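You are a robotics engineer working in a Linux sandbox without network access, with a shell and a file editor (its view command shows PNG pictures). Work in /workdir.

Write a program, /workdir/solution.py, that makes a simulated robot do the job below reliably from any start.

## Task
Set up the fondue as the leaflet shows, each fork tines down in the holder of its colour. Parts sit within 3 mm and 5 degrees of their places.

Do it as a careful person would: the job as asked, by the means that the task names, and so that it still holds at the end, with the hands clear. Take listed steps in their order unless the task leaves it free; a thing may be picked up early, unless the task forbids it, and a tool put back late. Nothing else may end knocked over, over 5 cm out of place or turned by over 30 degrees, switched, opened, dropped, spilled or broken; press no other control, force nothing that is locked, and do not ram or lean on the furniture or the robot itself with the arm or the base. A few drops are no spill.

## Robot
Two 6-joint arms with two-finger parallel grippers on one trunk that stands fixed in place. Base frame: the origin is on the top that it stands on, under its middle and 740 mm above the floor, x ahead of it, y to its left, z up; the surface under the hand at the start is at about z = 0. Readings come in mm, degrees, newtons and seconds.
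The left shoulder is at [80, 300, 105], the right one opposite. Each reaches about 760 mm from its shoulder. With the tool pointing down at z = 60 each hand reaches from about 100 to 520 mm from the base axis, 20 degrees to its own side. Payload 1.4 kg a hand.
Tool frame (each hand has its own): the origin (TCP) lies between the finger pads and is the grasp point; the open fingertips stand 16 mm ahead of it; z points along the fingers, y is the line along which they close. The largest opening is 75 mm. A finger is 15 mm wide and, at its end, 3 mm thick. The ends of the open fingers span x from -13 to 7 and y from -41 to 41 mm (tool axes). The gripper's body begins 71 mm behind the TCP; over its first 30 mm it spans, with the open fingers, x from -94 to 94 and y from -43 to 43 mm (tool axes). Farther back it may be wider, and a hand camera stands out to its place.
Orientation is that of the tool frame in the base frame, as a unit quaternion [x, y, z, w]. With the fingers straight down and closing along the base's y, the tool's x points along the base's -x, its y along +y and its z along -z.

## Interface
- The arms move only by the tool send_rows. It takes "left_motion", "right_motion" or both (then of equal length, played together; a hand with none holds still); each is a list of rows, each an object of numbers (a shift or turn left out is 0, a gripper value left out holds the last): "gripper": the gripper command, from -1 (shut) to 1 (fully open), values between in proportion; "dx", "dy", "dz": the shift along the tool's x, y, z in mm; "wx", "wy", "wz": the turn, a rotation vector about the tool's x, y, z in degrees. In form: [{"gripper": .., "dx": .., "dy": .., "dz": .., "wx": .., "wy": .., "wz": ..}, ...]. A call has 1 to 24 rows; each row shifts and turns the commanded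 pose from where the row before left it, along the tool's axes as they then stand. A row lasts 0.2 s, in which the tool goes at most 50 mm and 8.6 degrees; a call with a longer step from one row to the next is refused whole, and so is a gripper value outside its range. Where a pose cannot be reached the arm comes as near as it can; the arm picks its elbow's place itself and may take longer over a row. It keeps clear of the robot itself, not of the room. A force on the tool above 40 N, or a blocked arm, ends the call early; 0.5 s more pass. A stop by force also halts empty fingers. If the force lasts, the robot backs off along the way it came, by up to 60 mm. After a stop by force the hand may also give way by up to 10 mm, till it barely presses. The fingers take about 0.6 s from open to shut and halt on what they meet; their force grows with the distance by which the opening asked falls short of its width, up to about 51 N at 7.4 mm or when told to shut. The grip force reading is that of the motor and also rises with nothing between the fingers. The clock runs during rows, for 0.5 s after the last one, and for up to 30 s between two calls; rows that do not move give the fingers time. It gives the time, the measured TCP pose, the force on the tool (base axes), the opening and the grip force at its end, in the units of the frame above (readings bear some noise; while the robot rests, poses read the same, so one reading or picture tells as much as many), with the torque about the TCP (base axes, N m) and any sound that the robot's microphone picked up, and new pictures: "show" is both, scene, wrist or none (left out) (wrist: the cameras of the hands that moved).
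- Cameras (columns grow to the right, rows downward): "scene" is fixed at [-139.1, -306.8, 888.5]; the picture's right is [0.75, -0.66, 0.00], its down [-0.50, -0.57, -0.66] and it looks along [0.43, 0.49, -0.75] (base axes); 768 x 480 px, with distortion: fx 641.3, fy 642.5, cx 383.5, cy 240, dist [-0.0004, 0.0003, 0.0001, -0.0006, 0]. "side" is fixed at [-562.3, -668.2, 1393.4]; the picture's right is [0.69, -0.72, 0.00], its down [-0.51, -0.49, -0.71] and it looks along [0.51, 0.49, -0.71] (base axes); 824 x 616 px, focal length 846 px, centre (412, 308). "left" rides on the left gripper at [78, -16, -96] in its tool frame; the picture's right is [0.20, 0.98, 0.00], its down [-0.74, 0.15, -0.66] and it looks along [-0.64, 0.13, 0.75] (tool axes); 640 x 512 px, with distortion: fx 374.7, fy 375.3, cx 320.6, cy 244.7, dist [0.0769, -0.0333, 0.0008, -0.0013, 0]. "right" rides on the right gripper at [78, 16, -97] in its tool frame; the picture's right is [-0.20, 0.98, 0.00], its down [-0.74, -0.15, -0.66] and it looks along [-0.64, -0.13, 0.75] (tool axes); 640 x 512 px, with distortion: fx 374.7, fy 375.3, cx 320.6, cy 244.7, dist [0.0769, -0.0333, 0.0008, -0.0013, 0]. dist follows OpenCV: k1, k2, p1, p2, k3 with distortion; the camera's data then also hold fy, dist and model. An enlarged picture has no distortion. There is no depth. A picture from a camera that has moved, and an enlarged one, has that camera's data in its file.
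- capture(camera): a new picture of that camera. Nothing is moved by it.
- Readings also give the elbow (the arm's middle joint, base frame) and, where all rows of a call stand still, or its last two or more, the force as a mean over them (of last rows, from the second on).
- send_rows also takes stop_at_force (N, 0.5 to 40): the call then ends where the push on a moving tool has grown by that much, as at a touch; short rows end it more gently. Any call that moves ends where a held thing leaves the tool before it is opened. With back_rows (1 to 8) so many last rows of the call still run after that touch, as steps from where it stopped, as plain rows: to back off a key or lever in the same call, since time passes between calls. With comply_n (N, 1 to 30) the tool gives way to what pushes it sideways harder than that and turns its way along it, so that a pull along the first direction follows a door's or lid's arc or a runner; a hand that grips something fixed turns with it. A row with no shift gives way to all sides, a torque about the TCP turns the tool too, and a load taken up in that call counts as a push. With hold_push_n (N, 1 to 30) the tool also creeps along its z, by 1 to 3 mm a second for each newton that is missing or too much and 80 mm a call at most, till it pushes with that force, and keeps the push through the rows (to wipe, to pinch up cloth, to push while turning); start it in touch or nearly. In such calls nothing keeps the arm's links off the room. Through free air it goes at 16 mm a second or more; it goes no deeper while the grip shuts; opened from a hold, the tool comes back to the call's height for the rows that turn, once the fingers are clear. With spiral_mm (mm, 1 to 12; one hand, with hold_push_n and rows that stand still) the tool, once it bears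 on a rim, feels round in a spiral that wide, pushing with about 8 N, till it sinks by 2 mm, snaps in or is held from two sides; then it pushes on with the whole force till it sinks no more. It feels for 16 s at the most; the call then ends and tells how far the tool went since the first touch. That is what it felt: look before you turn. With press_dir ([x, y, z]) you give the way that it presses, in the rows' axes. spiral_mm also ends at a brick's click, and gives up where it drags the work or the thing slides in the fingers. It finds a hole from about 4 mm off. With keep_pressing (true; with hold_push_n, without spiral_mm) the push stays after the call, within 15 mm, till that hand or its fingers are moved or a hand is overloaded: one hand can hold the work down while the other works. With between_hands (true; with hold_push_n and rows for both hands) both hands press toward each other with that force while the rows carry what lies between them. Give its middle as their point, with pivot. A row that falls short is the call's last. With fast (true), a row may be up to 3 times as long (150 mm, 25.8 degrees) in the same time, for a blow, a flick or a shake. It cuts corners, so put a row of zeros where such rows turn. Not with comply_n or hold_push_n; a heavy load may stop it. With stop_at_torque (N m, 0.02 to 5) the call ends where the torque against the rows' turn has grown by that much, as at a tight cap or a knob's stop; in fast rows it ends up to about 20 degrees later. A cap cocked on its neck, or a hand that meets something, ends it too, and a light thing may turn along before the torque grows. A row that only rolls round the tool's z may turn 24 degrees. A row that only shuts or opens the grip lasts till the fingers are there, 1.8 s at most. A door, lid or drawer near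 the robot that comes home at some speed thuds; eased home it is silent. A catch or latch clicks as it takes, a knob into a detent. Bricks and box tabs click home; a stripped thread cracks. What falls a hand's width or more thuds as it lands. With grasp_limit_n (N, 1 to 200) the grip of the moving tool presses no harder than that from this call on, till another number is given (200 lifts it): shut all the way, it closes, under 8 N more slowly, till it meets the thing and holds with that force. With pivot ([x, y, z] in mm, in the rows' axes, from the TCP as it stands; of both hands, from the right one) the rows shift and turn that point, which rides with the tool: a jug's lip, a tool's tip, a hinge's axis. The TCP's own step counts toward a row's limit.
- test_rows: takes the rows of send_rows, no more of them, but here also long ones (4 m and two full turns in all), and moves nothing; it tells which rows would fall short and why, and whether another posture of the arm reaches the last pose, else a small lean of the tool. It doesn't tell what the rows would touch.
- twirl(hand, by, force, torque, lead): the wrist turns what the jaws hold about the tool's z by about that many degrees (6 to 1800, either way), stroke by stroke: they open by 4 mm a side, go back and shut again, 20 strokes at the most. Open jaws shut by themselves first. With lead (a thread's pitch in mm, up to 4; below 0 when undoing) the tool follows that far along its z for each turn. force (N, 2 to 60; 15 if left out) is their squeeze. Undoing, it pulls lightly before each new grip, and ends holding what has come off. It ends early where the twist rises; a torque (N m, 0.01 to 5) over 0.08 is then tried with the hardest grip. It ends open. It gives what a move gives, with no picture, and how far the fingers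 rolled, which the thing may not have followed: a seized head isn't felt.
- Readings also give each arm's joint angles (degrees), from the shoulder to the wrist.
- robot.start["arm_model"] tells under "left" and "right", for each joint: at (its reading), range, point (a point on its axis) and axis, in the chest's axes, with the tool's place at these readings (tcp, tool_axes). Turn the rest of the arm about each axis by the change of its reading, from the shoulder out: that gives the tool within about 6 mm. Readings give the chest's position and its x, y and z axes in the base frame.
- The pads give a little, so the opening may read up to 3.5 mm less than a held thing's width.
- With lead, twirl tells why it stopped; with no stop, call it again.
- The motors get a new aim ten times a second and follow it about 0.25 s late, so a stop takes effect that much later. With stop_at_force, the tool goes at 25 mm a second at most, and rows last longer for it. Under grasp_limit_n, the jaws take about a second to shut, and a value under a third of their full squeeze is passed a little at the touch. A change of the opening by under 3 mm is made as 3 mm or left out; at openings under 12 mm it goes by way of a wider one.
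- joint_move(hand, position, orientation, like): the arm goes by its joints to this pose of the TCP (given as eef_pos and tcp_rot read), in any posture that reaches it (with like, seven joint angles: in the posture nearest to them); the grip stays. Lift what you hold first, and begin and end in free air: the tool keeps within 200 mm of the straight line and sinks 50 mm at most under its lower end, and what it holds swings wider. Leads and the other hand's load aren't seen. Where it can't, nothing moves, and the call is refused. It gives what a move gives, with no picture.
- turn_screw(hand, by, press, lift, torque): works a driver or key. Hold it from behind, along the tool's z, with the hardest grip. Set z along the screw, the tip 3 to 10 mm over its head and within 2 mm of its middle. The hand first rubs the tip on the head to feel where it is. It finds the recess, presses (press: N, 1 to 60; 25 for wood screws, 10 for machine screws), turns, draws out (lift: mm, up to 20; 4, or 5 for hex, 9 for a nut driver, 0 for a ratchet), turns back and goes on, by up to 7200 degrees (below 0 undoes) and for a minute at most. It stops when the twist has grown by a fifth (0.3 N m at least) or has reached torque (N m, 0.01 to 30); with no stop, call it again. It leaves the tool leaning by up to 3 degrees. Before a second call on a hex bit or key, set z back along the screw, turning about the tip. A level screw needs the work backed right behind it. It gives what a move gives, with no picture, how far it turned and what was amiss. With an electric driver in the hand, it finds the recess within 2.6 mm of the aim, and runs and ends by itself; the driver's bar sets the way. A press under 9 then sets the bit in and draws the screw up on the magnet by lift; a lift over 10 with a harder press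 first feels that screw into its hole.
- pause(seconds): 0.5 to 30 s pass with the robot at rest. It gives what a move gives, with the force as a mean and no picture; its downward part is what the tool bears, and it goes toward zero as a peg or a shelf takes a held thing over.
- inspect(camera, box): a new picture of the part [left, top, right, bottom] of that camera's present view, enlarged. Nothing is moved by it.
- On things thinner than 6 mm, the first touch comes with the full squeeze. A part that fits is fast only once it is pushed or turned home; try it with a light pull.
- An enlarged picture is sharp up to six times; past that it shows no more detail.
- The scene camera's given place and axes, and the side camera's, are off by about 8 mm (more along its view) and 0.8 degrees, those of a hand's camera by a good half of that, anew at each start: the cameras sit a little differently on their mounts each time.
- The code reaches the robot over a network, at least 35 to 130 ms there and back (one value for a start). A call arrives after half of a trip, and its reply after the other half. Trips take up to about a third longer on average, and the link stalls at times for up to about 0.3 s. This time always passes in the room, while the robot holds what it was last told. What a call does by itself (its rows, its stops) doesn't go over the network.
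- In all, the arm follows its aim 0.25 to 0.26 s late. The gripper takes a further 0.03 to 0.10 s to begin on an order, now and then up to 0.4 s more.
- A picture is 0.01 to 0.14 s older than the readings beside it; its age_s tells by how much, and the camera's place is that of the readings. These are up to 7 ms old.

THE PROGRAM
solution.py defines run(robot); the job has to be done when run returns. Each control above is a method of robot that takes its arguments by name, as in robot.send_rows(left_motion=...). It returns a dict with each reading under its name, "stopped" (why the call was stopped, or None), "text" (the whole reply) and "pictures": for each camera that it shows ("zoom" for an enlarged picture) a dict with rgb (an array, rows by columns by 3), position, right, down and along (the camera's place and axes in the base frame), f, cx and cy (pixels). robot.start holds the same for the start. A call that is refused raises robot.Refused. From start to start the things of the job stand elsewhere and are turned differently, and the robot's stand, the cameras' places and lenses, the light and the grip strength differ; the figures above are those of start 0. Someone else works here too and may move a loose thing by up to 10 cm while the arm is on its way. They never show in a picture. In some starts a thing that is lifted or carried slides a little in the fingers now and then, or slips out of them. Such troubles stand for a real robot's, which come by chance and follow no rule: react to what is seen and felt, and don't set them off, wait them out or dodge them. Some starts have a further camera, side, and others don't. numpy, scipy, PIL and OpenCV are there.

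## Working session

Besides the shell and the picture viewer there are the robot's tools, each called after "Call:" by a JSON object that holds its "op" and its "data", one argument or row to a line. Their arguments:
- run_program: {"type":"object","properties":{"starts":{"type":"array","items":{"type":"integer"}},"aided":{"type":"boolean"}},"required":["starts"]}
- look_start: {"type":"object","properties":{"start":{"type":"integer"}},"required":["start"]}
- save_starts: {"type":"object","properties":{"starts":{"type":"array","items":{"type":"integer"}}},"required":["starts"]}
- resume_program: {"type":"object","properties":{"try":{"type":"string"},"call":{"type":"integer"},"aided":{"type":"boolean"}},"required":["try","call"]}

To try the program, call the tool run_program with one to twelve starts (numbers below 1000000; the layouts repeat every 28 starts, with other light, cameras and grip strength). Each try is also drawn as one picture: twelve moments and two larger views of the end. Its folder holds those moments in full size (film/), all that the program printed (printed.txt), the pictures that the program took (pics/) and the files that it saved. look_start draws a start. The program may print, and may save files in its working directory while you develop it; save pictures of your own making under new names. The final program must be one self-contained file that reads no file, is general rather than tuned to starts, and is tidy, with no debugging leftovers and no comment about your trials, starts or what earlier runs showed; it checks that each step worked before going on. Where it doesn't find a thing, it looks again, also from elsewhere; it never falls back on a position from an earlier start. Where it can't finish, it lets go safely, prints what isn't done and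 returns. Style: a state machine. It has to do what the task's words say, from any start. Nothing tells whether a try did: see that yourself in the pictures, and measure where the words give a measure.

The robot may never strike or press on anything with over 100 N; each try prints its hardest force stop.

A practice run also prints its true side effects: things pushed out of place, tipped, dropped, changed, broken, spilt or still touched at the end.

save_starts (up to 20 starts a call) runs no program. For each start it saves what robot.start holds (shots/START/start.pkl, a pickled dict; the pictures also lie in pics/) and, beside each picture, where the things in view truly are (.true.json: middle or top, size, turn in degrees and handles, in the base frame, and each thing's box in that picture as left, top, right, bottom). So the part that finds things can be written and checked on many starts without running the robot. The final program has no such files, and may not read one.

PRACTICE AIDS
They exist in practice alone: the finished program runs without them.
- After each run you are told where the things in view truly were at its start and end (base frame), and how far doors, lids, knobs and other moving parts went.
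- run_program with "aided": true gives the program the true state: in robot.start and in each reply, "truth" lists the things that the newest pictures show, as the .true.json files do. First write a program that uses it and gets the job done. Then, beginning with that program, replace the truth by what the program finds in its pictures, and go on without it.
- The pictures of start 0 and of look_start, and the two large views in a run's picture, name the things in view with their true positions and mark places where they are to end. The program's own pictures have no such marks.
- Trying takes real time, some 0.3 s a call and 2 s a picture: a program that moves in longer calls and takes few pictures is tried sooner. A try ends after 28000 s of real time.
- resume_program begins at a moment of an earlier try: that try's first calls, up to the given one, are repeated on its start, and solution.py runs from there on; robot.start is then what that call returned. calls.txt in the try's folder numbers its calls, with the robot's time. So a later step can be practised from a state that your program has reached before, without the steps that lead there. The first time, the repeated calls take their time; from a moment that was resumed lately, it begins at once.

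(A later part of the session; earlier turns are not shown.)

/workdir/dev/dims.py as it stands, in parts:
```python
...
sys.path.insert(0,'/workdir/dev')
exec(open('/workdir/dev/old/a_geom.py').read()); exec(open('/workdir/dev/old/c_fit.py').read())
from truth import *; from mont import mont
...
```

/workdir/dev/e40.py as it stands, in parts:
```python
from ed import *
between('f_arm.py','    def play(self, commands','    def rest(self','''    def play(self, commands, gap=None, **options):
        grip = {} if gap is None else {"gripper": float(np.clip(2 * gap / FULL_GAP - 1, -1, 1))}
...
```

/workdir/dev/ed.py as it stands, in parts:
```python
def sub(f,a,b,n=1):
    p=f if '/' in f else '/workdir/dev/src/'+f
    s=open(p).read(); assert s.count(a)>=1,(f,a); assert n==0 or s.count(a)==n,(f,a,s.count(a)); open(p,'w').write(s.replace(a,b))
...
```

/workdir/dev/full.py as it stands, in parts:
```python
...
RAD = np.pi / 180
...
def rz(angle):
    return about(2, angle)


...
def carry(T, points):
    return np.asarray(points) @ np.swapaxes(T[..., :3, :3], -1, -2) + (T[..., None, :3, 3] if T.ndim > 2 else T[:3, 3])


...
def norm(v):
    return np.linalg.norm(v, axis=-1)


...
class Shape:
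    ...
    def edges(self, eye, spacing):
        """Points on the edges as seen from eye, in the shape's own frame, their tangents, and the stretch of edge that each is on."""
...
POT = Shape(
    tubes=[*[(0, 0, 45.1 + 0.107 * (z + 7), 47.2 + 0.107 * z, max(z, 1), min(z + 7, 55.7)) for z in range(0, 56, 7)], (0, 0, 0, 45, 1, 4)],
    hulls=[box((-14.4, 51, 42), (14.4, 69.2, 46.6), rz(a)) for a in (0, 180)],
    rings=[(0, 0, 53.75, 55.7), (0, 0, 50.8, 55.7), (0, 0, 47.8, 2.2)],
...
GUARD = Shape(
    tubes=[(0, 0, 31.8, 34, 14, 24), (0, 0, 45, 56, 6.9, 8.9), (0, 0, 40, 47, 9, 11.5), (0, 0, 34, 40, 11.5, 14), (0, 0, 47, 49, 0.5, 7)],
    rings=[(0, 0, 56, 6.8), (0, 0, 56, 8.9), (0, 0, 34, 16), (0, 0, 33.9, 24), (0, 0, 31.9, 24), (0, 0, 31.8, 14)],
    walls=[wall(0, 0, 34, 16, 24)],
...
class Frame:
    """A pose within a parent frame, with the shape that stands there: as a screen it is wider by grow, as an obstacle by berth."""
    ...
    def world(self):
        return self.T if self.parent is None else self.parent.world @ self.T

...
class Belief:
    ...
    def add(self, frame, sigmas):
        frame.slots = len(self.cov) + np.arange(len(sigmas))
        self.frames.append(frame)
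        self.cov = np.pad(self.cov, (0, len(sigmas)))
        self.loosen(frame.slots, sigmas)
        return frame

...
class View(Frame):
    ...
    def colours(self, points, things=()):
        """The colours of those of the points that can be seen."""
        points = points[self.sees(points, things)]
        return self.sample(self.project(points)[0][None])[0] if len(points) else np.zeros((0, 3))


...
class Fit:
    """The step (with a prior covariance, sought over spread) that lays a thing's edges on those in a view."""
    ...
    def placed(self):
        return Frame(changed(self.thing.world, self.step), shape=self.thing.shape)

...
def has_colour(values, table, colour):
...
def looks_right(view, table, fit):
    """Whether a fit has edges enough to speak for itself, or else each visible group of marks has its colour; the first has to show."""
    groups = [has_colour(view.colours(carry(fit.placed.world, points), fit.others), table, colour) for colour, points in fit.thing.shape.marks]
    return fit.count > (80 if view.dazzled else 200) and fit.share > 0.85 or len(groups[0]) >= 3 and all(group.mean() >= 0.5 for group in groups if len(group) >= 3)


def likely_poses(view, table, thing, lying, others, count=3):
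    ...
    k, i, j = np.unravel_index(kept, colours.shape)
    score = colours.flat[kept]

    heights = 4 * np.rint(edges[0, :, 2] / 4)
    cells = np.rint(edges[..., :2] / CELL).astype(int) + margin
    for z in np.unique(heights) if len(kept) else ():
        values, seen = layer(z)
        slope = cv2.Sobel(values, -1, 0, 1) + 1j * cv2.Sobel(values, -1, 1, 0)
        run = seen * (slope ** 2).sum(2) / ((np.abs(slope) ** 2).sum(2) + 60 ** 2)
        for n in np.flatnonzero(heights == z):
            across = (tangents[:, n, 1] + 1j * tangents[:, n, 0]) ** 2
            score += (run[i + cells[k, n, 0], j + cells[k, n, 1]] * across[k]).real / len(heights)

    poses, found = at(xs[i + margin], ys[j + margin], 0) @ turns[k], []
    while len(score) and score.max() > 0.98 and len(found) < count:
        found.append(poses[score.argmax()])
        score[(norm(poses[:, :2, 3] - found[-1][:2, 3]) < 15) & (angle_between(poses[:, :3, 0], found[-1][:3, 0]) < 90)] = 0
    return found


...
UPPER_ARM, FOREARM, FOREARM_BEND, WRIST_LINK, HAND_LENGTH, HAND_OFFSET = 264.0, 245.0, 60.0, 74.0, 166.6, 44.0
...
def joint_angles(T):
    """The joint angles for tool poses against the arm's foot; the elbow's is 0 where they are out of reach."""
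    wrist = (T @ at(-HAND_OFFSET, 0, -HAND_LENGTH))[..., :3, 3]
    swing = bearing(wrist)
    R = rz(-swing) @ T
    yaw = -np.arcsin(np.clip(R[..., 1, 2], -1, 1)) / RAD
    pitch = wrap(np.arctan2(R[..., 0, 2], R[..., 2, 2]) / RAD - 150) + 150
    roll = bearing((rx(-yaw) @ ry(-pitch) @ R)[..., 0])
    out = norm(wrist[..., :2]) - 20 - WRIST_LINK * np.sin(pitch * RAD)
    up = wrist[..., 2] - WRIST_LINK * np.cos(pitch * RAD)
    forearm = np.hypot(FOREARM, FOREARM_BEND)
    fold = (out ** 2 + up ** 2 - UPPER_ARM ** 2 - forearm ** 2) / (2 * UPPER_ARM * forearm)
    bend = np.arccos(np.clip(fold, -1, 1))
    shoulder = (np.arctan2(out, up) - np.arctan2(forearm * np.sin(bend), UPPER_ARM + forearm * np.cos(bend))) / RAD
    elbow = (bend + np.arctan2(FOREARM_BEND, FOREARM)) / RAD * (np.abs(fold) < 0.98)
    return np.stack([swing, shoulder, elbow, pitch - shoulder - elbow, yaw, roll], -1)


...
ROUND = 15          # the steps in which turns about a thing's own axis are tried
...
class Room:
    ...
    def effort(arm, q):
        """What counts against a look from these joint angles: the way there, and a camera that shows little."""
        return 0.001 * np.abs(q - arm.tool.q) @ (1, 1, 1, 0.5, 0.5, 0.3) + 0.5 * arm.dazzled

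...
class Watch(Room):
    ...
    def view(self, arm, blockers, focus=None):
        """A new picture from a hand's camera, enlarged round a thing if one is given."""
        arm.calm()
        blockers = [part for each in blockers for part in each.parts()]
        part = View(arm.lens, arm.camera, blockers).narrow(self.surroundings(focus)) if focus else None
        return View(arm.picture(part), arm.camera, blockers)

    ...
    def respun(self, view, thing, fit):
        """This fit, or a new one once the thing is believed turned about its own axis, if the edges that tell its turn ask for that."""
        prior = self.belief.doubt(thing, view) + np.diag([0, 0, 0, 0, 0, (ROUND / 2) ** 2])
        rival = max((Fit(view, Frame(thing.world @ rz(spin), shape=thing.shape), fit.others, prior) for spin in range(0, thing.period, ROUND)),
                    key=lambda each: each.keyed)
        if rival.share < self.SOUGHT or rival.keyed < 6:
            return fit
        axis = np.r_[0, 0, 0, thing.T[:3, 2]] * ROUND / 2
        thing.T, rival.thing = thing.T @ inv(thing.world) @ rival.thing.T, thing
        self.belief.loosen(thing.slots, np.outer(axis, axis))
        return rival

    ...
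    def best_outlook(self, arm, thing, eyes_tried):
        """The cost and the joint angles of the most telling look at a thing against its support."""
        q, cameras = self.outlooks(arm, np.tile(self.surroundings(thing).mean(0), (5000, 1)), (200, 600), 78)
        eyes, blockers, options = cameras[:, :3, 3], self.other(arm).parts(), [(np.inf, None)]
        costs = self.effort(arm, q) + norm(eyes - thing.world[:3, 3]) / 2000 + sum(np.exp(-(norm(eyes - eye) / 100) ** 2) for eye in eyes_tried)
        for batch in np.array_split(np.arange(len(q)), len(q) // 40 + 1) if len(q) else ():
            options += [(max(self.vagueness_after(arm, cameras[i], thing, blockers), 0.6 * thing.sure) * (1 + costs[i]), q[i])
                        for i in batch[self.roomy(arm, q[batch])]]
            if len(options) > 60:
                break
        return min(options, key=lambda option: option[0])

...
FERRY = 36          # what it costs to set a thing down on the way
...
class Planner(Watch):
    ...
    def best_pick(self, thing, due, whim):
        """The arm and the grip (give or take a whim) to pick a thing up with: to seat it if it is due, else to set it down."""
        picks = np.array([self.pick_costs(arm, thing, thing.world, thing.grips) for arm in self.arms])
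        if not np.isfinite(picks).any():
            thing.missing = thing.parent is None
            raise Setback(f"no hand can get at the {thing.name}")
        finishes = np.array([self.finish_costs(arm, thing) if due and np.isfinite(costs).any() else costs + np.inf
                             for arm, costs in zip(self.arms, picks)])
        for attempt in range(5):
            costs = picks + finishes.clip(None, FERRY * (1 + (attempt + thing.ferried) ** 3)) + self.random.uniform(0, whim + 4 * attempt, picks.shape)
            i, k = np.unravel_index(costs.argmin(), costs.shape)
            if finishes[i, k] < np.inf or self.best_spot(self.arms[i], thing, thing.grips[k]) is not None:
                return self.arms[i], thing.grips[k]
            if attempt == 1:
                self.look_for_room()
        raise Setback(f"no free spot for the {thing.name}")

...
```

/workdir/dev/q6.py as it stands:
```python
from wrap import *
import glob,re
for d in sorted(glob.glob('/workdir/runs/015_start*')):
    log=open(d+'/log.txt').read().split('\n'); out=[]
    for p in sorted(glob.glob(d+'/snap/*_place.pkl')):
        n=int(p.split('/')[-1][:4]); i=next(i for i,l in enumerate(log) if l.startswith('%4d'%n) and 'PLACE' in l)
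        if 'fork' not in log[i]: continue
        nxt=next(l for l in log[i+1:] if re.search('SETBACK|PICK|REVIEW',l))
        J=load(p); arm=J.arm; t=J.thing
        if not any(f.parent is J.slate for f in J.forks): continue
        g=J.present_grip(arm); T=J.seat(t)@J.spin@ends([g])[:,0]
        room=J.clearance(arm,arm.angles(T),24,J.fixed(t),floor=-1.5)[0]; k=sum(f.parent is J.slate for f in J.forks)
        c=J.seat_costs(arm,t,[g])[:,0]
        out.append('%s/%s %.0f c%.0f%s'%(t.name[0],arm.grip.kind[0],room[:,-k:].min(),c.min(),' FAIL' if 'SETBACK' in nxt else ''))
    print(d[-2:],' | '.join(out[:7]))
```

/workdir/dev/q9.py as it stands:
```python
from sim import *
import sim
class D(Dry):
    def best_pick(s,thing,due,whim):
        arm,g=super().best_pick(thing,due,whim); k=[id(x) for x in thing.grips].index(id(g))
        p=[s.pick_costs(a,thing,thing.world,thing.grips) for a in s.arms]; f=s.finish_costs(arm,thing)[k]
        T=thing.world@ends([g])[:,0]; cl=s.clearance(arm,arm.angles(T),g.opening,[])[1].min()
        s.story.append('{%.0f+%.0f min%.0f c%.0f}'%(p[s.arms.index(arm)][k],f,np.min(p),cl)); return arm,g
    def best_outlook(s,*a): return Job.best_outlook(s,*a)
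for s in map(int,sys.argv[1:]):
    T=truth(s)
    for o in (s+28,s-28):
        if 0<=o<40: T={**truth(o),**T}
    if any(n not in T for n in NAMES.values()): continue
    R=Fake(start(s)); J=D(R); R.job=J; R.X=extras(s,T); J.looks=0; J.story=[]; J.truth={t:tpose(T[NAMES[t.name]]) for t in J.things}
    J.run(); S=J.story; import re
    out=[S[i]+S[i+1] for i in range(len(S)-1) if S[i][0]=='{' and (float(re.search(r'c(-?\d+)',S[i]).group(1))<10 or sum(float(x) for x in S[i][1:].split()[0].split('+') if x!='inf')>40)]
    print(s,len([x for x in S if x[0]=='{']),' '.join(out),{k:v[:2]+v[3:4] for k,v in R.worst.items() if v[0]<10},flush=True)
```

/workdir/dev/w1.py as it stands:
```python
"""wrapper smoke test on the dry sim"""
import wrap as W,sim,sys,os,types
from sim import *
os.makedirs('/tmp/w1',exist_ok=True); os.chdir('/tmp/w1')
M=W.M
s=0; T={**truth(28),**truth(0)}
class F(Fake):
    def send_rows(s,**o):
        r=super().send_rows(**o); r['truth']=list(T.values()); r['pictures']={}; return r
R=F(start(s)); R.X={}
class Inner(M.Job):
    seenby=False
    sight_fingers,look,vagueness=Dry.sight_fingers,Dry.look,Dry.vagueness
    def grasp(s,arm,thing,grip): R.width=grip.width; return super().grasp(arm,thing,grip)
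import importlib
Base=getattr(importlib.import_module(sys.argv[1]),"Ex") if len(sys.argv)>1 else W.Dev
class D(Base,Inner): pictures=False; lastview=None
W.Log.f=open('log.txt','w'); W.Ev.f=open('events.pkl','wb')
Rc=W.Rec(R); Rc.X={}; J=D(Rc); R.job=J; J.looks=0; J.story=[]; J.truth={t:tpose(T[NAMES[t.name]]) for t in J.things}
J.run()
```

```bash
cd /workdir/dev; cat src/k_job.py
```

```text
# ---------------------------------------------------------------- taking hold of things and putting them down

class Hands(Planner):
    TOUCH = 24                                          # N; more than the joints' friction shows
    CLOSING = np.array([1.5, 1.5, 1.5, 2, 2, 2])        # how far a thing moves as fingers shut or open on it
    TUMBLE = np.array([9, 9, 6, 6, 6, 6])               # how far it may end from below where it fell onto its seat
    SLIDING = np.array([1.2, 0.1, 1.2, 0.3, 2, 0.7])    # how far it may creep in them, in the tool's axes

    def doubt_grip(self, arm, sigmas):
        reach = lever(arm.held.T[:3, 3] - (0, 0, 10))
        self.belief.loosen(arm.held.slots, reach @ np.diag(sigmas ** 2.0) @ reach.T)

    @staticmethod
    def gripping(arm):
        return max(arm.grip.width - 7, 0.8) < arm.gap < arm.grip.width + 4

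    def mislay(self, thing):
        """Notes that a thing may have fallen anywhere."""
        self.belief.hand_over(thing, None)
        thing.placed, thing.missing, thing.fallen = False, True, True

    def lose(self, arm):
        """Notes that what an arm held has fallen, perhaps onto its seat."""
        thing, arm.held = arm.held, None
        arm.bear(None)
        if thing.offset and norm(thing.world[:2, 3] - self.seat(thing)[:2, 3]) < 35:
            self.belief.hand_over(thing, self.slate)
            thing.T = at(*thing.T[:2, 3], thing.place[2]) @ rz(bearing(thing.T[:3, 0]))
            self.belief.loosen(thing.slots, self.TUMBLE)
        else:
            self.mislay(thing)
            thing.T = at(*carry(thing.world, thing.shape.middle)[:2], 0) @ thing.on_table

    def check_held(self, arm, sliding=1.0, witness=None):
        """Looks how a thing sits in the hand."""
        thing = arm.held
        for sigmas in (sliding * self.SLIDING, 4 * self.CLOSING):
            if not self.gripping(arm):
                raise Setback(f"the {thing.name} has slipped from the hand")
            self.doubt_grip(arm, sigmas)
            seen = {witness and self.look(witness, thing)[thing], self.look(arm)[thing]}
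            if False not in seen:
                return
        if True not in seen:
            raise Setback(f"the {thing.name} is not in the hand as it should be")

    def grasp(self, arm, thing, grip):
        """Brings the open fingers round a thing and shuts them; gives False if it turns out to lie elsewhere."""
        def aim(distance):
            return thing.world @ withdrawn(grip, distance)

        arm.rest(3, grip.opening)
        planned, seen = aim(0), []
        self.go(arm, arm.angles(aim(grip.depth + HOVER)))
        for distance, within in ((grip.depth + 5, 1.5), (3, 1.2), (0, 0.9)):
            seen.append(self.look(arm)[thing])
            if distance and (False in seen or True not in seen):
                thing.missing = thing.parent is None
                raise Setback(f"the {thing.name} is not where it was")
            if apart(planned, aim(0), 30) > 15:
                return False
            arm.settle(aim(distance), np.array([0, 0, 12]), within, stop_at_force=self.TOUCH)
        arm.rest(4, 0)
        arm.grip = grip
        if not self.gripping(arm):
            arm.rest(3, grip.opening)
            self.belief.loosen(thing.slots, 3 * self.CLOSING)
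            raise Setback(f"the fingers missed the {thing.name}")
        arm.held = thing
        self.belief.hand_over(thing, arm.tool)
        self.doubt_grip(arm, self.CLOSING)
        return True

    def withdraw(self, arm, thing, grip, gap):
        """Opens the fingers to a gap and draws them off a thing."""
        arm.rest(4, gap)
        arm.held = None
        arm.rebase()
        arm.draw_off(thing.world[:3, :3] @ grip.out * (grip.depth + HOVER))

    def line_up(self, arm, goal, depth, sure):
        """Glides a held thing down to just over its seat, which keeps the joints' friction steady; gives the arm that watches."""
        thing, watchers = arm.held, [self.other(arm)] * (sure < np.inf)
        witness = self.study(thing, watchers, sure)
        for within in (1.3, 1.6, 1.9, 2.2, 2.6):
            for height in (15, 11, 7):
                arm.bring(up(depth + height) @ goal())
            self.check_held(arm, 0.25, witness)
            witness = self.study(thing, watchers, 1.6 * sure) or witness
            error = arm.bring(up(depth + 3) @ goal())
            if norm(error[:2]) < within + 2 * (not watchers) and norm(error[3:]) < within:
                break
            arm.slide(up(depth + HOVER) @ goal() @ inv(thing.T))
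        else:
            raise Setback(f"the {thing.name} can't be lined up")
        return witness

    def lower(self, arm, goal, depth, resting):
        """Lowers a held thing into its seat in short steps, as long as it follows; near the end it takes its resting pose."""
        thing, height, step = arm.held, depth + 3, 5
        while height > 0:
            height, step = max(height - step, 0), 9 if 18 < height < depth - 10 else 5
            error = arm.bring(up(height) @ goal() @ (resting if height < 20 else np.eye(4)), 0.4, stop_at_force=self.TOUCH)
            entered = height - error[2] < depth - 8
            if -error[2] > (13 if entered else 7) or norm(error[:2]) > 6:
                raise Setback(f"the {thing.name} does not go down")
        if error[2] > -3 or entered:
            arm.settle(goal() @ resting @ inv(thing.T), thing.T[:3, 3], 0.9, 3, stop_at_force=self.TOUCH)

    def release(self, arm, goal, parent):
        """Gives a thing's weight over to what it stands on and opens the fingers."""
        thing = arm.held
        grip, resting = self.present_grip(arm), up(np.clip(goal[2, 3] - thing.world[2, 3], -2, 0) - 1) @ arm.tool.world
        self.belief.hand_over(thing, parent)
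        self.belief.loosen(thing.slots, self.CLOSING)
        arm.bear(None)
        arm.slide(resting, pace=4)
        self.withdraw(arm, thing, grip, min(grip.width + 12, FULL_GAP))

    def put(self, arm, goal, depth=0, parent=None):
        """Brings what an arm holds into the pose that goal() gives, and leaves it there; gives the arm that watched."""
        thing, planned, allowance = arm.held, goal() @ inv(arm.held.T), np.zeros(3)
        resting, sure, near = (thing.resting, thing.sure, thing.near) if parent else (np.eye(4), np.inf, np.inf)

        def aim():
            if parent and parent.missing or apart(planned, goal() @ inv(thing.T), 30) > 22:
                raise Setback(f"the {thing.name} or its seat is not where it was")
            return at(*allowance) @ goal()

        self.go(arm, arm.angles(up(depth + HOVER) @ planned))
        self.check_held(arm)
        for attempt in itertools.count():
            witness = self.line_up(arm, aim, depth, sure)
            self.lower(arm, aim, depth, resting)
            self.check_held(arm, 0.5, witness)
            miss = change(thing.world @ up(depth), goal() @ resting @ up(depth))
            if miss[2] < -max(3.5, depth / 6) or parent and norm(miss[:2]) > 4:
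                raise Setback(f"the {thing.name} is not in its seat")
            if norm(miss[:2]) < near + 0.25 * attempt:
                self.release(arm, goal(), parent)
                return witness
            allowance[:2] += 0.5 * miss[:2]
            arm.slide(up(depth + HOVER) @ aim() @ inv(thing.T))

    def put_away(self, arm, passing_on):
        """Sets what an arm holds down on a free spot, or else where it came from; tells whether there was such a spot."""
        thing = arm.held
        if thing in self.forks:
            thing.face(-UP)
        spot = self.best_spot(arm, thing, self.present_grip(arm), passing_on)
        self.park(self.other(arm))
        self.put(arm, lambda: thing.origin if spot is None else spot, thing.depth * (spot is None))
        if self.look(arm)[thing] and thing in self.stack and spot is not None:
            self.belief.level(thing, None, 0)
        return spot is not None

    def misfit(self, thing):
        """How far a thing is from sitting in its place, as a share of what is allowed."""
        off = norm(np.array([self.seat(thing)[:3, 3], carry(self.slate.world, thing.place)]) - thing.world[:3, 3]).max()
        lean = angle_between(thing.world[:3, 2], self.slate.world[:3, 2])
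        spin = abs(wrap(bearing((inv(self.slate.world) @ thing.world)[:3, 0]), thing.period)) if thing.period > ROUND else 0
        return max(off / 3, lean / 5, spin / 5)

    def sight(self, thing, haste):
        """Makes sure of a thing's pose on the slate."""
        self.study(thing, self.arms, haste * thing.sure)
        if self.vagueness(thing) > 3:
            self.mislay(thing)
            raise Setback(f"the {thing.name} is not to be seen in its place")

    def verify(self, thing, allowed):
        """Checks how a thing sits; the more setbacks it has had, the more is allowed."""
        if self.misfit(thing) > allowed - 0.25:
            self.study(thing, self.arms, thing.sure)
        thing.placed = self.misfit(thing) < allowed + 0.1 * min(self.setbacks[thing], 3)
        if not thing.placed:
            raise Setback(f"the {thing.name} does not sit right")


# ---------------------------------------------------------------- the job, as a state machine

class Job(Hands):
    """Each state is a method that gives the next one."""

    MOST_SETBACKS = 10                          # with any one thing
    BERTH = 7                                   # mm that hands keep from the finished stack
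    SHOVE = np.array([1, 1, 0, 0, 0, 1])        # how far the pot may be pushed as it is covered

    def __init__(self, robot):
        super().__init__(robot)
        self.troubles = Setback, Stopped, robot.Refused, np.linalg.LinAlgError
        self.setbacks = collections.Counter()
        self.pot, *self.covers = self.stack[3:]
        self.due = self.thing = self.arm = self.spin = None
        self.awake = self.regrip = False

    def run(self):
        state = self.wake
        while state:
            try:
                state = state()
            except self.troubles as trouble:
                print(f"Setback in {state.__name__}: {trouble}")
                self.setbacks[self.thing] += 1
                state = self.recover if self.setbacks[self.thing] < self.MOST_SETBACKS else self.give_up

    def wake(self):
        for arm in self.arms:
            arm.swing([arm.aimed() - (0, 30, 0, 0, 0, 0)], 0.8)
        for arm in self.arms:
            self.park(arm)
            for turn_aside in (-25, 25, 0):
                if self.sight_fingers(arm):
                    break
                self.go(arm, arm.aimed() + (0, 0, 0, 0, turn_aside, 0))
        self.awake = True
        return self.survey

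    def survey(self):
        self.look_for(self.things)
        return self.choose

    def choose(self):
        forks = sorted(self.forks, key=lambda fork: (not isinstance(fork.parent, Tool), self.setbacks[fork] // 3))
        self.due = due = next((thing for thing in (*self.stack, *forks) if not thing.placed), None)
        if due is None:
            return self.review
        for part in self.stack:
            part.berth = self.BERTH * (due in forks)
        in_the_way = [thing for thing in self.stack[self.stack.index(due):] if thing.parent is self.slate] if due in self.stack else []
        self.arm = arm = next((arm for arm in self.arms if arm.held), None)
        self.thing = thing = arm.held if arm else [due, *in_the_way][-1]
        if not self.look_for([self.slate, thing]):
            raise Setback(f"the {thing.name if thing.missing else 'slate'} can't be found")
        if thing.offset is None:
            self.slate.missing = True
            raise Setback("the holders' colours are not clear")
        if arm is None:
            return self.check if thing.parent is self.slate and self.vagueness(thing) > 3 else self.pick
        self.spin = self.best_seating(arm, 2 * self.setbacks[thing]) if thing is due and not self.regrip else None
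        if self.spin is not None:
            return self.place
        if arm.grip.kind == "offer" and self.best_taking(self.other(arm), thing)[0] < np.inf:
            return self.hand_over
        return self.set_down

    def pick(self):
        thing = self.thing
        thing.origin, thing.placed, self.regrip, seated = thing.world, False, False, thing.parent is self.slate
        arm, grip = self.best_pick(thing, thing is self.due, 3 * self.setbacks[thing])
        self.park(self.other(arm))
        if self.grasp(arm, thing, grip):
            arm.bear(thing)
            arm.draw_off(UP * (HOVER + 15 + thing.depth * seated))
            self.check_held(arm)
        return self.choose

    def hand_over(self):
        giver, taker, fork = self.arm, self.other(self.arm), self.thing
        q, grip = self.best_meeting(giver, self.best_taking(taker, fork)[1])
        self.regrip = False
        self.park(taker)
        self.go(giver, q)
        self.check_held(giver)
        if self.grasp(taker, fork, grip):
            giver.bear(None)
            taker.bear(fork)
            self.withdraw(giver, fork, giver.grip, giver.grip.opening)
            self.check_held(taker, 1, giver)
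            self.park(giver)
        return self.choose

    def set_down(self):
        self.thing.ferried += 1
        if not self.put_away(self.arm, True):
            raise Setback(f"no free spot for the {self.thing.name}")
        return self.choose

    def place(self):
        arm, thing = self.arm, self.thing
        self.park(self.other(arm))
        witness = self.put(arm, lambda: self.target(thing) @ self.spin, thing.depth, self.slate)
        if thing in self.covers:
            self.belief.loosen(self.pot.slots, self.SHOVE)
        if witness:
            self.look(witness, thing)
        self.look(arm)
        return self.check

    def check(self):
        self.sight(self.thing, 1.3)
        if self.thing in self.covers:
            self.sight(self.pot, 1.6)
            self.verify(self.pot, self.pot.allowed + 0.15)
        self.verify(self.thing, self.thing.allowed)
        return self.choose

    def review(self):
        outer = [*self.stack[2:], *self.forks]
        for thing in outer:
            self.belief.loosen(thing.slots, self.CLOSING)
        for self.thing in reversed(outer):
            self.sight(self.thing, 2)
        for self.thing in outer:
            self.verify(self.thing, min(self.thing.allowed + 0.25, 1))
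        return self.finish

    def recover(self):
        if not self.awake:
            return self.wake
        for arm in self.arms:
            arm.rest(2)
            if arm.held and arm.gap < max(arm.grip.width - 10, 0.8):
                self.lose(arm)
            if arm.held:
                self.belief.hand_over(arm.held, arm.tool)
                arm.bear(arm.held)
                self.regrip = arm.grip.kind != "take" and self.setbacks[arm.held] % 4 == 3
            if self.room_to_move(arm, arm.aimed()[None])[0][0] < 10:
                rise = arm.held.depth + HOVER if arm.held else 40
                arm.swing([self.raised(arm, arm.aimed(), arm.tool.T[2, 3] + rise * share) for share in (0.3, 0.6, 1)], 0.3)
        return self.choose

    def finish(self):
        for arm in self.arms:
            self.park(arm)
        print("The fondue is set up.")

    def give_up(self):
        print("Not done:", ", ".join(thing.name for thing in (*self.stack, *self.forks) if not thing.placed))
        for arm in self.arms:
            with contextlib.suppress(*self.troubles):
                if arm.held:
                    self.put_away(arm, False)
            with contextlib.suppress(*self.troubles):
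                if arm.held:
                    arm.slide(up(-carry(arm.held.world, arm.held.shape.surface)[:, 2].min()) @ arm.tool.world, stop_at_force=8)
            with contextlib.suppress(*self.troubles):
                if arm.held:
                    self.belief.hand_over(arm.held, None)
                    self.withdraw(arm, arm.held, arm.grip, arm.grip.opening)
                self.park(arm)


def run(robot):
    Job(robot).run()
```

```bash
cd /workdir/dev; cat build.py; head -30 full.py; awk '{ if (length($0) > 140) c++ ; if (length($0) > 130) d++ } END {print c, d}' full.py; awk 'length($0) > 140 {print FILENAME": "FNR": "length($0)}' src/*.py
```

```text
import glob
def source(): return '\n\n'.join(open(f).read() for f in sorted(glob.glob('/workdir/dev/src/*.py')))
if __name__=='__main__': open('/workdir/dev/full.py','w').write(source())
import collections
import contextlib
import functools
import itertools

import cv2
import numpy as np
from scipy import ndimage
from scipy.sparse.csgraph import dijkstra
from scipy.spatial import ConvexHull, KDTree
from scipy.spatial.transform import Rotation

RAD = np.pi / 180
UP = np.array([0.0, 0.0, 1.0])


# ---------------------------------------------------------------- poses (4x4 matrices or stacks of them; mm, degrees)

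def pose(R=np.eye(3), p=(0, 0, 0)):
    T = np.zeros((*np.broadcast_shapes(np.shape(R)[:-2], np.shape(p)[:-1]), 4, 4))
    T[..., :3, :3], T[..., :3, 3], T[..., 3, 3] = R, p, 1
    return T


def at(x, y, z):
    return pose(p=np.stack(np.broadcast_arrays(x, y, z), -1))


def up(height):
    return at(0, 0, height)
6 37
src/b_shapes.py: 76: 142
src/e_find.py: 27: 143
src/e_find.py: 28: 164
src/i_watch.py: 86: 143
src/i_watch.py: 217: 144
src/j_plan.py: 83: 151
```

```bash
cd /workdir/dev; cat ed.py; cat > /tmp/tidy1.py <<'EOF'
import sys; sys.path.insert(0,'/workdir/dev')
from ed import *
sub('a_geom.py','import collections\nimport contextlib','''"""Sets up the fondue as the leaflet shows: burner, flame ring, stand, pot, splash guard and lid, then the four forks.

The hands' cameras find each thing by its colours and fit its shape to its edges. One Kalman filter joins these fits
and so also learns where the hands and their cameras truly are. A planner picks arms, grips and clear routes; what one
arm can't finish is passed to the other, by way of the table or, for a fork, in the air. The state machine at the end
(Job) looks at the result of each step before it goes on.
"""
import collections
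import contextlib''')
sub('b_shapes.py','''    tubes=[*[(0, 0, 45.1 + 0.107 * (z + 7), 47.2 + 0.107 * z, max(z, 1), min(z + 7, 55.7)) for z in range(0, 56, 7)], (0, 0, 0, 45, 1, 4)],''',
'''    tubes=[*[(0, 0, 45.1 + 0.107 * (z + 7), 47.2 + 0.107 * z, max(z, 1), min(z + 7, 55.7)) for z in range(0, 56, 7)],
           (0, 0, 0, 45, 1, 4)],''')
sub('e_find.py','''    groups = [has_colour(view.colours(carry(fit.placed.world, points), fit.others), table, colour) for colour, points in fit.thing.shape.marks]
    return fit.count > (80 if view.dazzled else 200) and fit.share > 0.85 or len(groups[0]) >= 3 and all(group.mean() >= 0.5 for group in groups if len(group) >= 3)
''','''    if fit.count > (80 if view.dazzled else 200) and fit.share > 0.85:
        return True
    groups = [has_colour(view.colours(carry(fit.placed.world, points), fit.others), table, colour)
              for colour, points in fit.thing.shape.marks]
    return len(groups[0]) >= 3 and all(group.mean() >= 0.5 for group in groups if len(group) >= 3)
''')
sub('i_watch.py','''        rival = max((Fit(view, Frame(thing.world @ rz(spin), shape=thing.shape), fit.others, prior) for spin in range(0, thing.period, ROUND)),
                    key=lambda each: each.keyed)
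''','''        spun = [Frame(thing.world @ rz(spin), shape=thing.shape) for spin in range(0, thing.period, ROUND)]
        rival = max((Fit(view, each, fit.others, prior) for each in spun), key=lambda each: each.keyed)
''')
sub('i_watch.py','''        costs = self.effort(arm, q) + norm(eyes - thing.world[:3, 3]) / 2000 + sum(np.exp(-(norm(eyes - eye) / 100) ** 2) for eye in eyes_tried)
''','''        repeats = sum(np.exp(-(norm(eyes - eye) / 100) ** 2) for eye in eyes_tried)
        costs = self.effort(arm, q) + norm(eyes - thing.world[:3, 3]) / 2000 + repeats
''')
sub('j_plan.py','''            costs = picks + finishes.clip(None, FERRY * (1 + (attempt + thing.ferried) ** 3)) + self.random.uniform(0, whim + 4 * attempt, picks.shape)
''','''            ferrying = FERRY * (1 + (attempt + thing.ferried) ** 3)
            costs = picks + finishes.clip(None, ferrying) + self.random.uniform(0, whim + 4 * attempt, picks.shape)
''')
sub('f_arm.py','''    up = wrist[..., 2] - WRIST_LINK * np.cos(pitch * RAD)
    forearm = np.hypot(FOREARM, FOREARM_BEND)
    fold = (out ** 2 + up ** 2 - UPPER_ARM''','''    rise = wrist[..., 2] - WRIST_LINK * np.cos(pitch * RAD)
    forearm = np.hypot(FOREARM, FOREARM_BEND)
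    fold = (out ** 2 + rise ** 2 - UPPER_ARM''')
sub('f_arm.py','np.arctan2(out, up)','np.arctan2(out, rise)')
EOF
python /tmp/tidy1.py; python build.py; python - <<'EOF'
import ast,re,collections
s=open('/workdir/dev/full.py').read(); t=ast.parse(s)
names=collections.Counter(re.findall(r'[A-Za-z_][A-Za-z_0-9]*',s))
d=set()
for n in ast.walk(t):
    if isinstance(n,(ast.FunctionDef,ast.ClassDef)): d.add(n.name)
    if isinstance(n,ast.Name) and isinstance(n.ctx,ast.Store): d.add(n.id)
    if isinstance(n,ast.Attribute) and isinstance(n.ctx,ast.Store): d.add(n.attr)
    if isinstance(n,ast.arg): d.add(n.arg)
    if isinstance(n,ast.alias): d.add((n.asname or n.name).split('.')[0])
print([x for x in d if names[x]<2])
# attributes stored but never loaded
st={n.attr for n in ast.walk(t) if isinstance(n,ast.Attribute) and isinstance(n.ctx,ast.Store)}
ld={n.attr for n in ast.walk(t) if isinstance(n,ast.Attribute) and isinstance(n.ctx,ast.Load)}
print(st-ld)
# unused locals/args per function
for f in ast.walk(t):
    if isinstance(f,ast.FunctionDef):
        S={n.id for n in ast.walk(f) if isinstance(n,ast.Name) and isinstance(n.ctx,ast.Store)}|{a.arg for a in f.args.args}
        L={n.id for n in ast.walk(f) if isinstance(n,ast.Name) and isinstance(n.ctx,ast.Load)}
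        if S-L-{'_','self'}: print(f.name,S-L-{'_','self'})
top={n.name for n in t.body if isinstance(n,(ast.FunctionDef,ast.ClassDef))}
for f in ast.walk(t):
    if isinstance(f,ast.FunctionDef):
        S={n.id for n in ast.walk(f) if isinstance(n,ast.Name) and isinstance(n.ctx,ast.Store)}|{a.arg for a in f.args.args}
        if S&top: print('shadow',f.name,S&top)
EOF
```

```text
def sub(f,a,b,n=1):
    p=f if '/' in f else '/workdir/dev/src/'+f
    s=open(p).read(); assert s.count(a)>=1,(f,a); assert n==0 or s.count(a)==n,(f,a,s.count(a)); open(p,'w').write(s.replace(a,b))
def between(f,a,b,new):
    p=f if '/' in f else '/workdir/dev/src/'+f
    s=open(p).read(); assert s.count(a)==1,(f,a,s.count(a)); i=s.index(a); j=s.index(b,i+1) if b else len(s); open(p,'w').write(s[:i]+new+s[j:])
[]
set()
read_holders {'votes'}
shadow likely_poses {'run'}
shadow __init__ {'ends'}
shadow hides {'ends'}
shadow likely_stops {'ends'}
shadow route {'ends'}
shadow spread {'ends'}
```

```bash
cd /workdir/dev; grep -n 'ends(' src/*.py | wc -l; sed -i 's/\bends(/grip_ends(/g' src/j_plan.py; grep -n '\bends(' src/*.py; sed -i 's/        run = seen \* (slope/        grain = seen * (slope/; s/score += (run\[i + cells/score += (grain[i + cells/' src/e_find.py; grep -n 'grain' src/e_find.py; grep -n "\bends(" *.py | grep -v full.py | head; python build.py; awk 'length($0) > 140 {print FILENAME": "FNR": "length($0)}' src/*.py; export OMP_NUM_THREADS=1 OPENBLAS_NUM_THREADS=1; time python w1.py 2>&1 | tail -5; (python sim.py 0 3 5 > /tmp/s1.txt 2>&1 & python sim.py 10 14 21 > /tmp/s2.txt 2>&1; wait); tail -n 5 /tmp/s1.txt /tmp/s2.txt
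```

```text
7
76:        grain = seen * (slope ** 2).sum(2) / ((np.abs(slope) ** 2).sum(2) + 60 ** 2)
79:            score += (grain[i + cells[k, n, 0], j + cells[k, n, 1]] * across[k]).real / len(heights)
b1.py:12:            t=arm.held; poses,room=J.free_spots(t); print(arm.name,t.name,len(poses),(room>22).sum(),np.isfinite(J.strain(arm,poses@ends([J.present_grip(arm)])))[room>22].sum(),[np.isfinite(J.finish_costs(a,t)).sum() for a in J.arms])
q11.py:13:        goals=J.seat(f)@rz(TURNS); held,left=goals[:,None]@ends(G)[:,None]; P=np.array([held,left,up(f.depth+HOVER)@held])
q6.py:11:        g=J.present_grip(arm); T=J.seat(t)@J.spin@ends([g])[:,0]
q9.py:7:        T=thing.world@ends([g])[:,0]; cl=s.clearance(arm,arm.angles(T),g.opening,[])[1].min()
src/b_shapes.py: 77: 142
The fondue is set up.
==> /tmp/s1.txt <==
0 bur:L20 fla:L19 sta:L19 pot:R40 (219,120) pot:L20 [0.54 1.6s] w53/252 spl:R29 (219,120) spl:L30 lid:L29 blu:R23 yel:R12 gre:R23 whi:R20 >:L71 | 292 1655 112 32s route 12 max 1 [(1, 20), (2, 14), (3, 4), (4, 4)] {}
The fondue is set up.
3 bur:L19 fla:L20 sta:L19 pot:L50 [0.66 1.2s] w48/301 spl:R29 (219,160) spl:L30 lid:L40 blu:R12 yel:R10 >:L84 gre:R15 whi:L18 (239,-149) whi:R16 | 297 1716 110 28s route 15 max 2 [(1, 19), (2, 16), (3, 7), (5, 1)] {}
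The fondue is set up.
5 bur:L10 fla:L19 sta:L19 pot:R30 [0.47 0.2s] w63/255 spl:R40 lid:L29 blu:R26 yel:L23 gre:R20 >:L76 whi:L20 | 260 1514 94 30s route 18 max 3 [(1, 12), (2, 14), (3, 7), (4, 3), (5, 1)] {'leafF': (1, 'l0', [19, 26, 84, 50, 3, 9], 'stand', ['draw_off', 'slide'])}

==> /tmp/s2.txt <==
10 bur:L29 fla:L29 sta:L50 pot:L40 [1.03 0.5s] w27/431 spl:L40 lid:L40 blu:L15 yel:L15 gre:L23 whi:L15 | 252 1383 92 24s route 12 max 1 [(1, 17), (2, 10), (3, 8), (4, 1), (5, 1)] {'leafF': (4, 'l0', [2, 22, 74, 42, -11, -27], 'pot', ['put', 'go', 'swing'])}
The fondue is set up.
14 bur:L19 fla:L19 sta:L19 pot:L40 [0.67 1.6s] w47/301 spl:R19 (199,20) spl:L30 lid:L40 blu:R26 yel:R28 gre:R20 >:L97 whi:R15 (184,0) whi:R16 | 297 1740 110 30s route 14 max 1 [(1, 16), (2, 14), (3, 8), (4, 1), (5, 1), (6, 1)] {'mill': (9, 'r1', [14, 40, 69, 52, 3, 8], 'splas', ['grasp', 'settle', 'approach'])}
The fondue is set up.
21 bur:L19 fla:L19 sta:L19 pot:R50 [0.45 0.8s] w70/279 spl:R19 (219,0) spl:L30 lid:L40 blu:R15 yel:R20 >:L67 gre:R20 >:L57 whi:L20 | 288 1697 110 28s route 13 max 2 [(1, 18), (2, 17), (3, 5), (4, 3)] {}
real	0m28.130s
user	0m27.598s
sys	0m0.403s
```

```bash
cd /workdir/dev; sed -n 75,79p src/b_shapes.py; python - <<'EOF'
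import sys; sys.path.insert(0,'/workdir/dev')
from ed import *
sub('b_shapes.py','''    tubes=[(0, 0, 31.8, 34, 14, 24), (0, 0, 45, 56, 6.9, 8.9), (0, 0, 40, 47, 9, 11.5), (0, 0, 34, 40, 11.5, 14), (0, 0, 47, 49, 0.5, 7)],''',
'''    tubes=[(0, 0, 31.8, 34, 14, 24), (0, 0, 45, 56, 6.9, 8.9), (0, 0, 40, 47, 9, 11.5), (0, 0, 34, 40, 11.5, 14),
           (0, 0, 47, 49, 0.5, 7)],''')
EOF
sed -i 's/@ends(/@grip_ends(/' b1.py q11.py q6.py q9.py; python build.py; awk 'length($0) > 140 {print FILENAME": "FNR": "length($0)}' src/*.py; export OMP_NUM_THREADS=1 OPENBLAS_NUM_THREADS=1; python sim.py 7 2>&1 | tail -2 | cut -c1-200; cp full.py ../solution.py; cp -r src old/src_v12
```

```text
LID = Shape(
    tubes=[(0, 0, 0, 35.8, 5.2, 8.3), (0, 0, 0, 18, 8, 11.1), (0, 0, 0, 4.8, 11, 19.5), (0, 0, 0, 10.6, 19.3, 27.8), (0, 0, 0, 30, 0.5, 5.5)],
    rings=[(0, 0, 35.8, 5.1), (0, 0, 35.9, 8.2), (0, 0, 10.8, 19.3), (0, 0, 10.5, 28)],
    walls=[wall(0, 0, 10.8, 19.3, 27.6), wall(0, 0, 4.8, 12.6, 19.3)],
src/b_shapes.py: 78: 142
The fondue is set up.
7 bur:L19 fla:L40 sta:L19 pot:L40 [0.92 1.2s] w30/360 spl:R19 (199,-79) spl:L30 lid:L40 blu:R11 yel:R11 gre:R11 whi:R11 | 276 1665 98 32s route 12 max 1 [(1, 18), (2, 14), (3, 7)] {'mill': (3, 'r1', [
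```

```bash
cd /workdir/dev; python - <<'EOF'
import sys; sys.path.insert(0,'/workdir/dev')
from ed import *
sub('b_shapes.py','''(0, 0, 0, 10.6, 19.3, 27.8), (0, 0, 0, 30, 0.5, 5.5)],''','''(0, 0, 0, 10.6, 19.3, 27.8),
           (0, 0, 0, 30, 0.5, 5.5)],''')
EOF
python build.py; awk 'length($0) > 140 {print FILENAME": "FNR": "length($0)}' src/*.py; export OMP_NUM_THREADS=1 OPENBLAS_NUM_THREADS=1; python w1.py; echo rc $?; cp full.py ../solution.py; rm -r old/src_v12; cp -r src old/src_v12
```

```text
The fondue is set up.
rc 0
```

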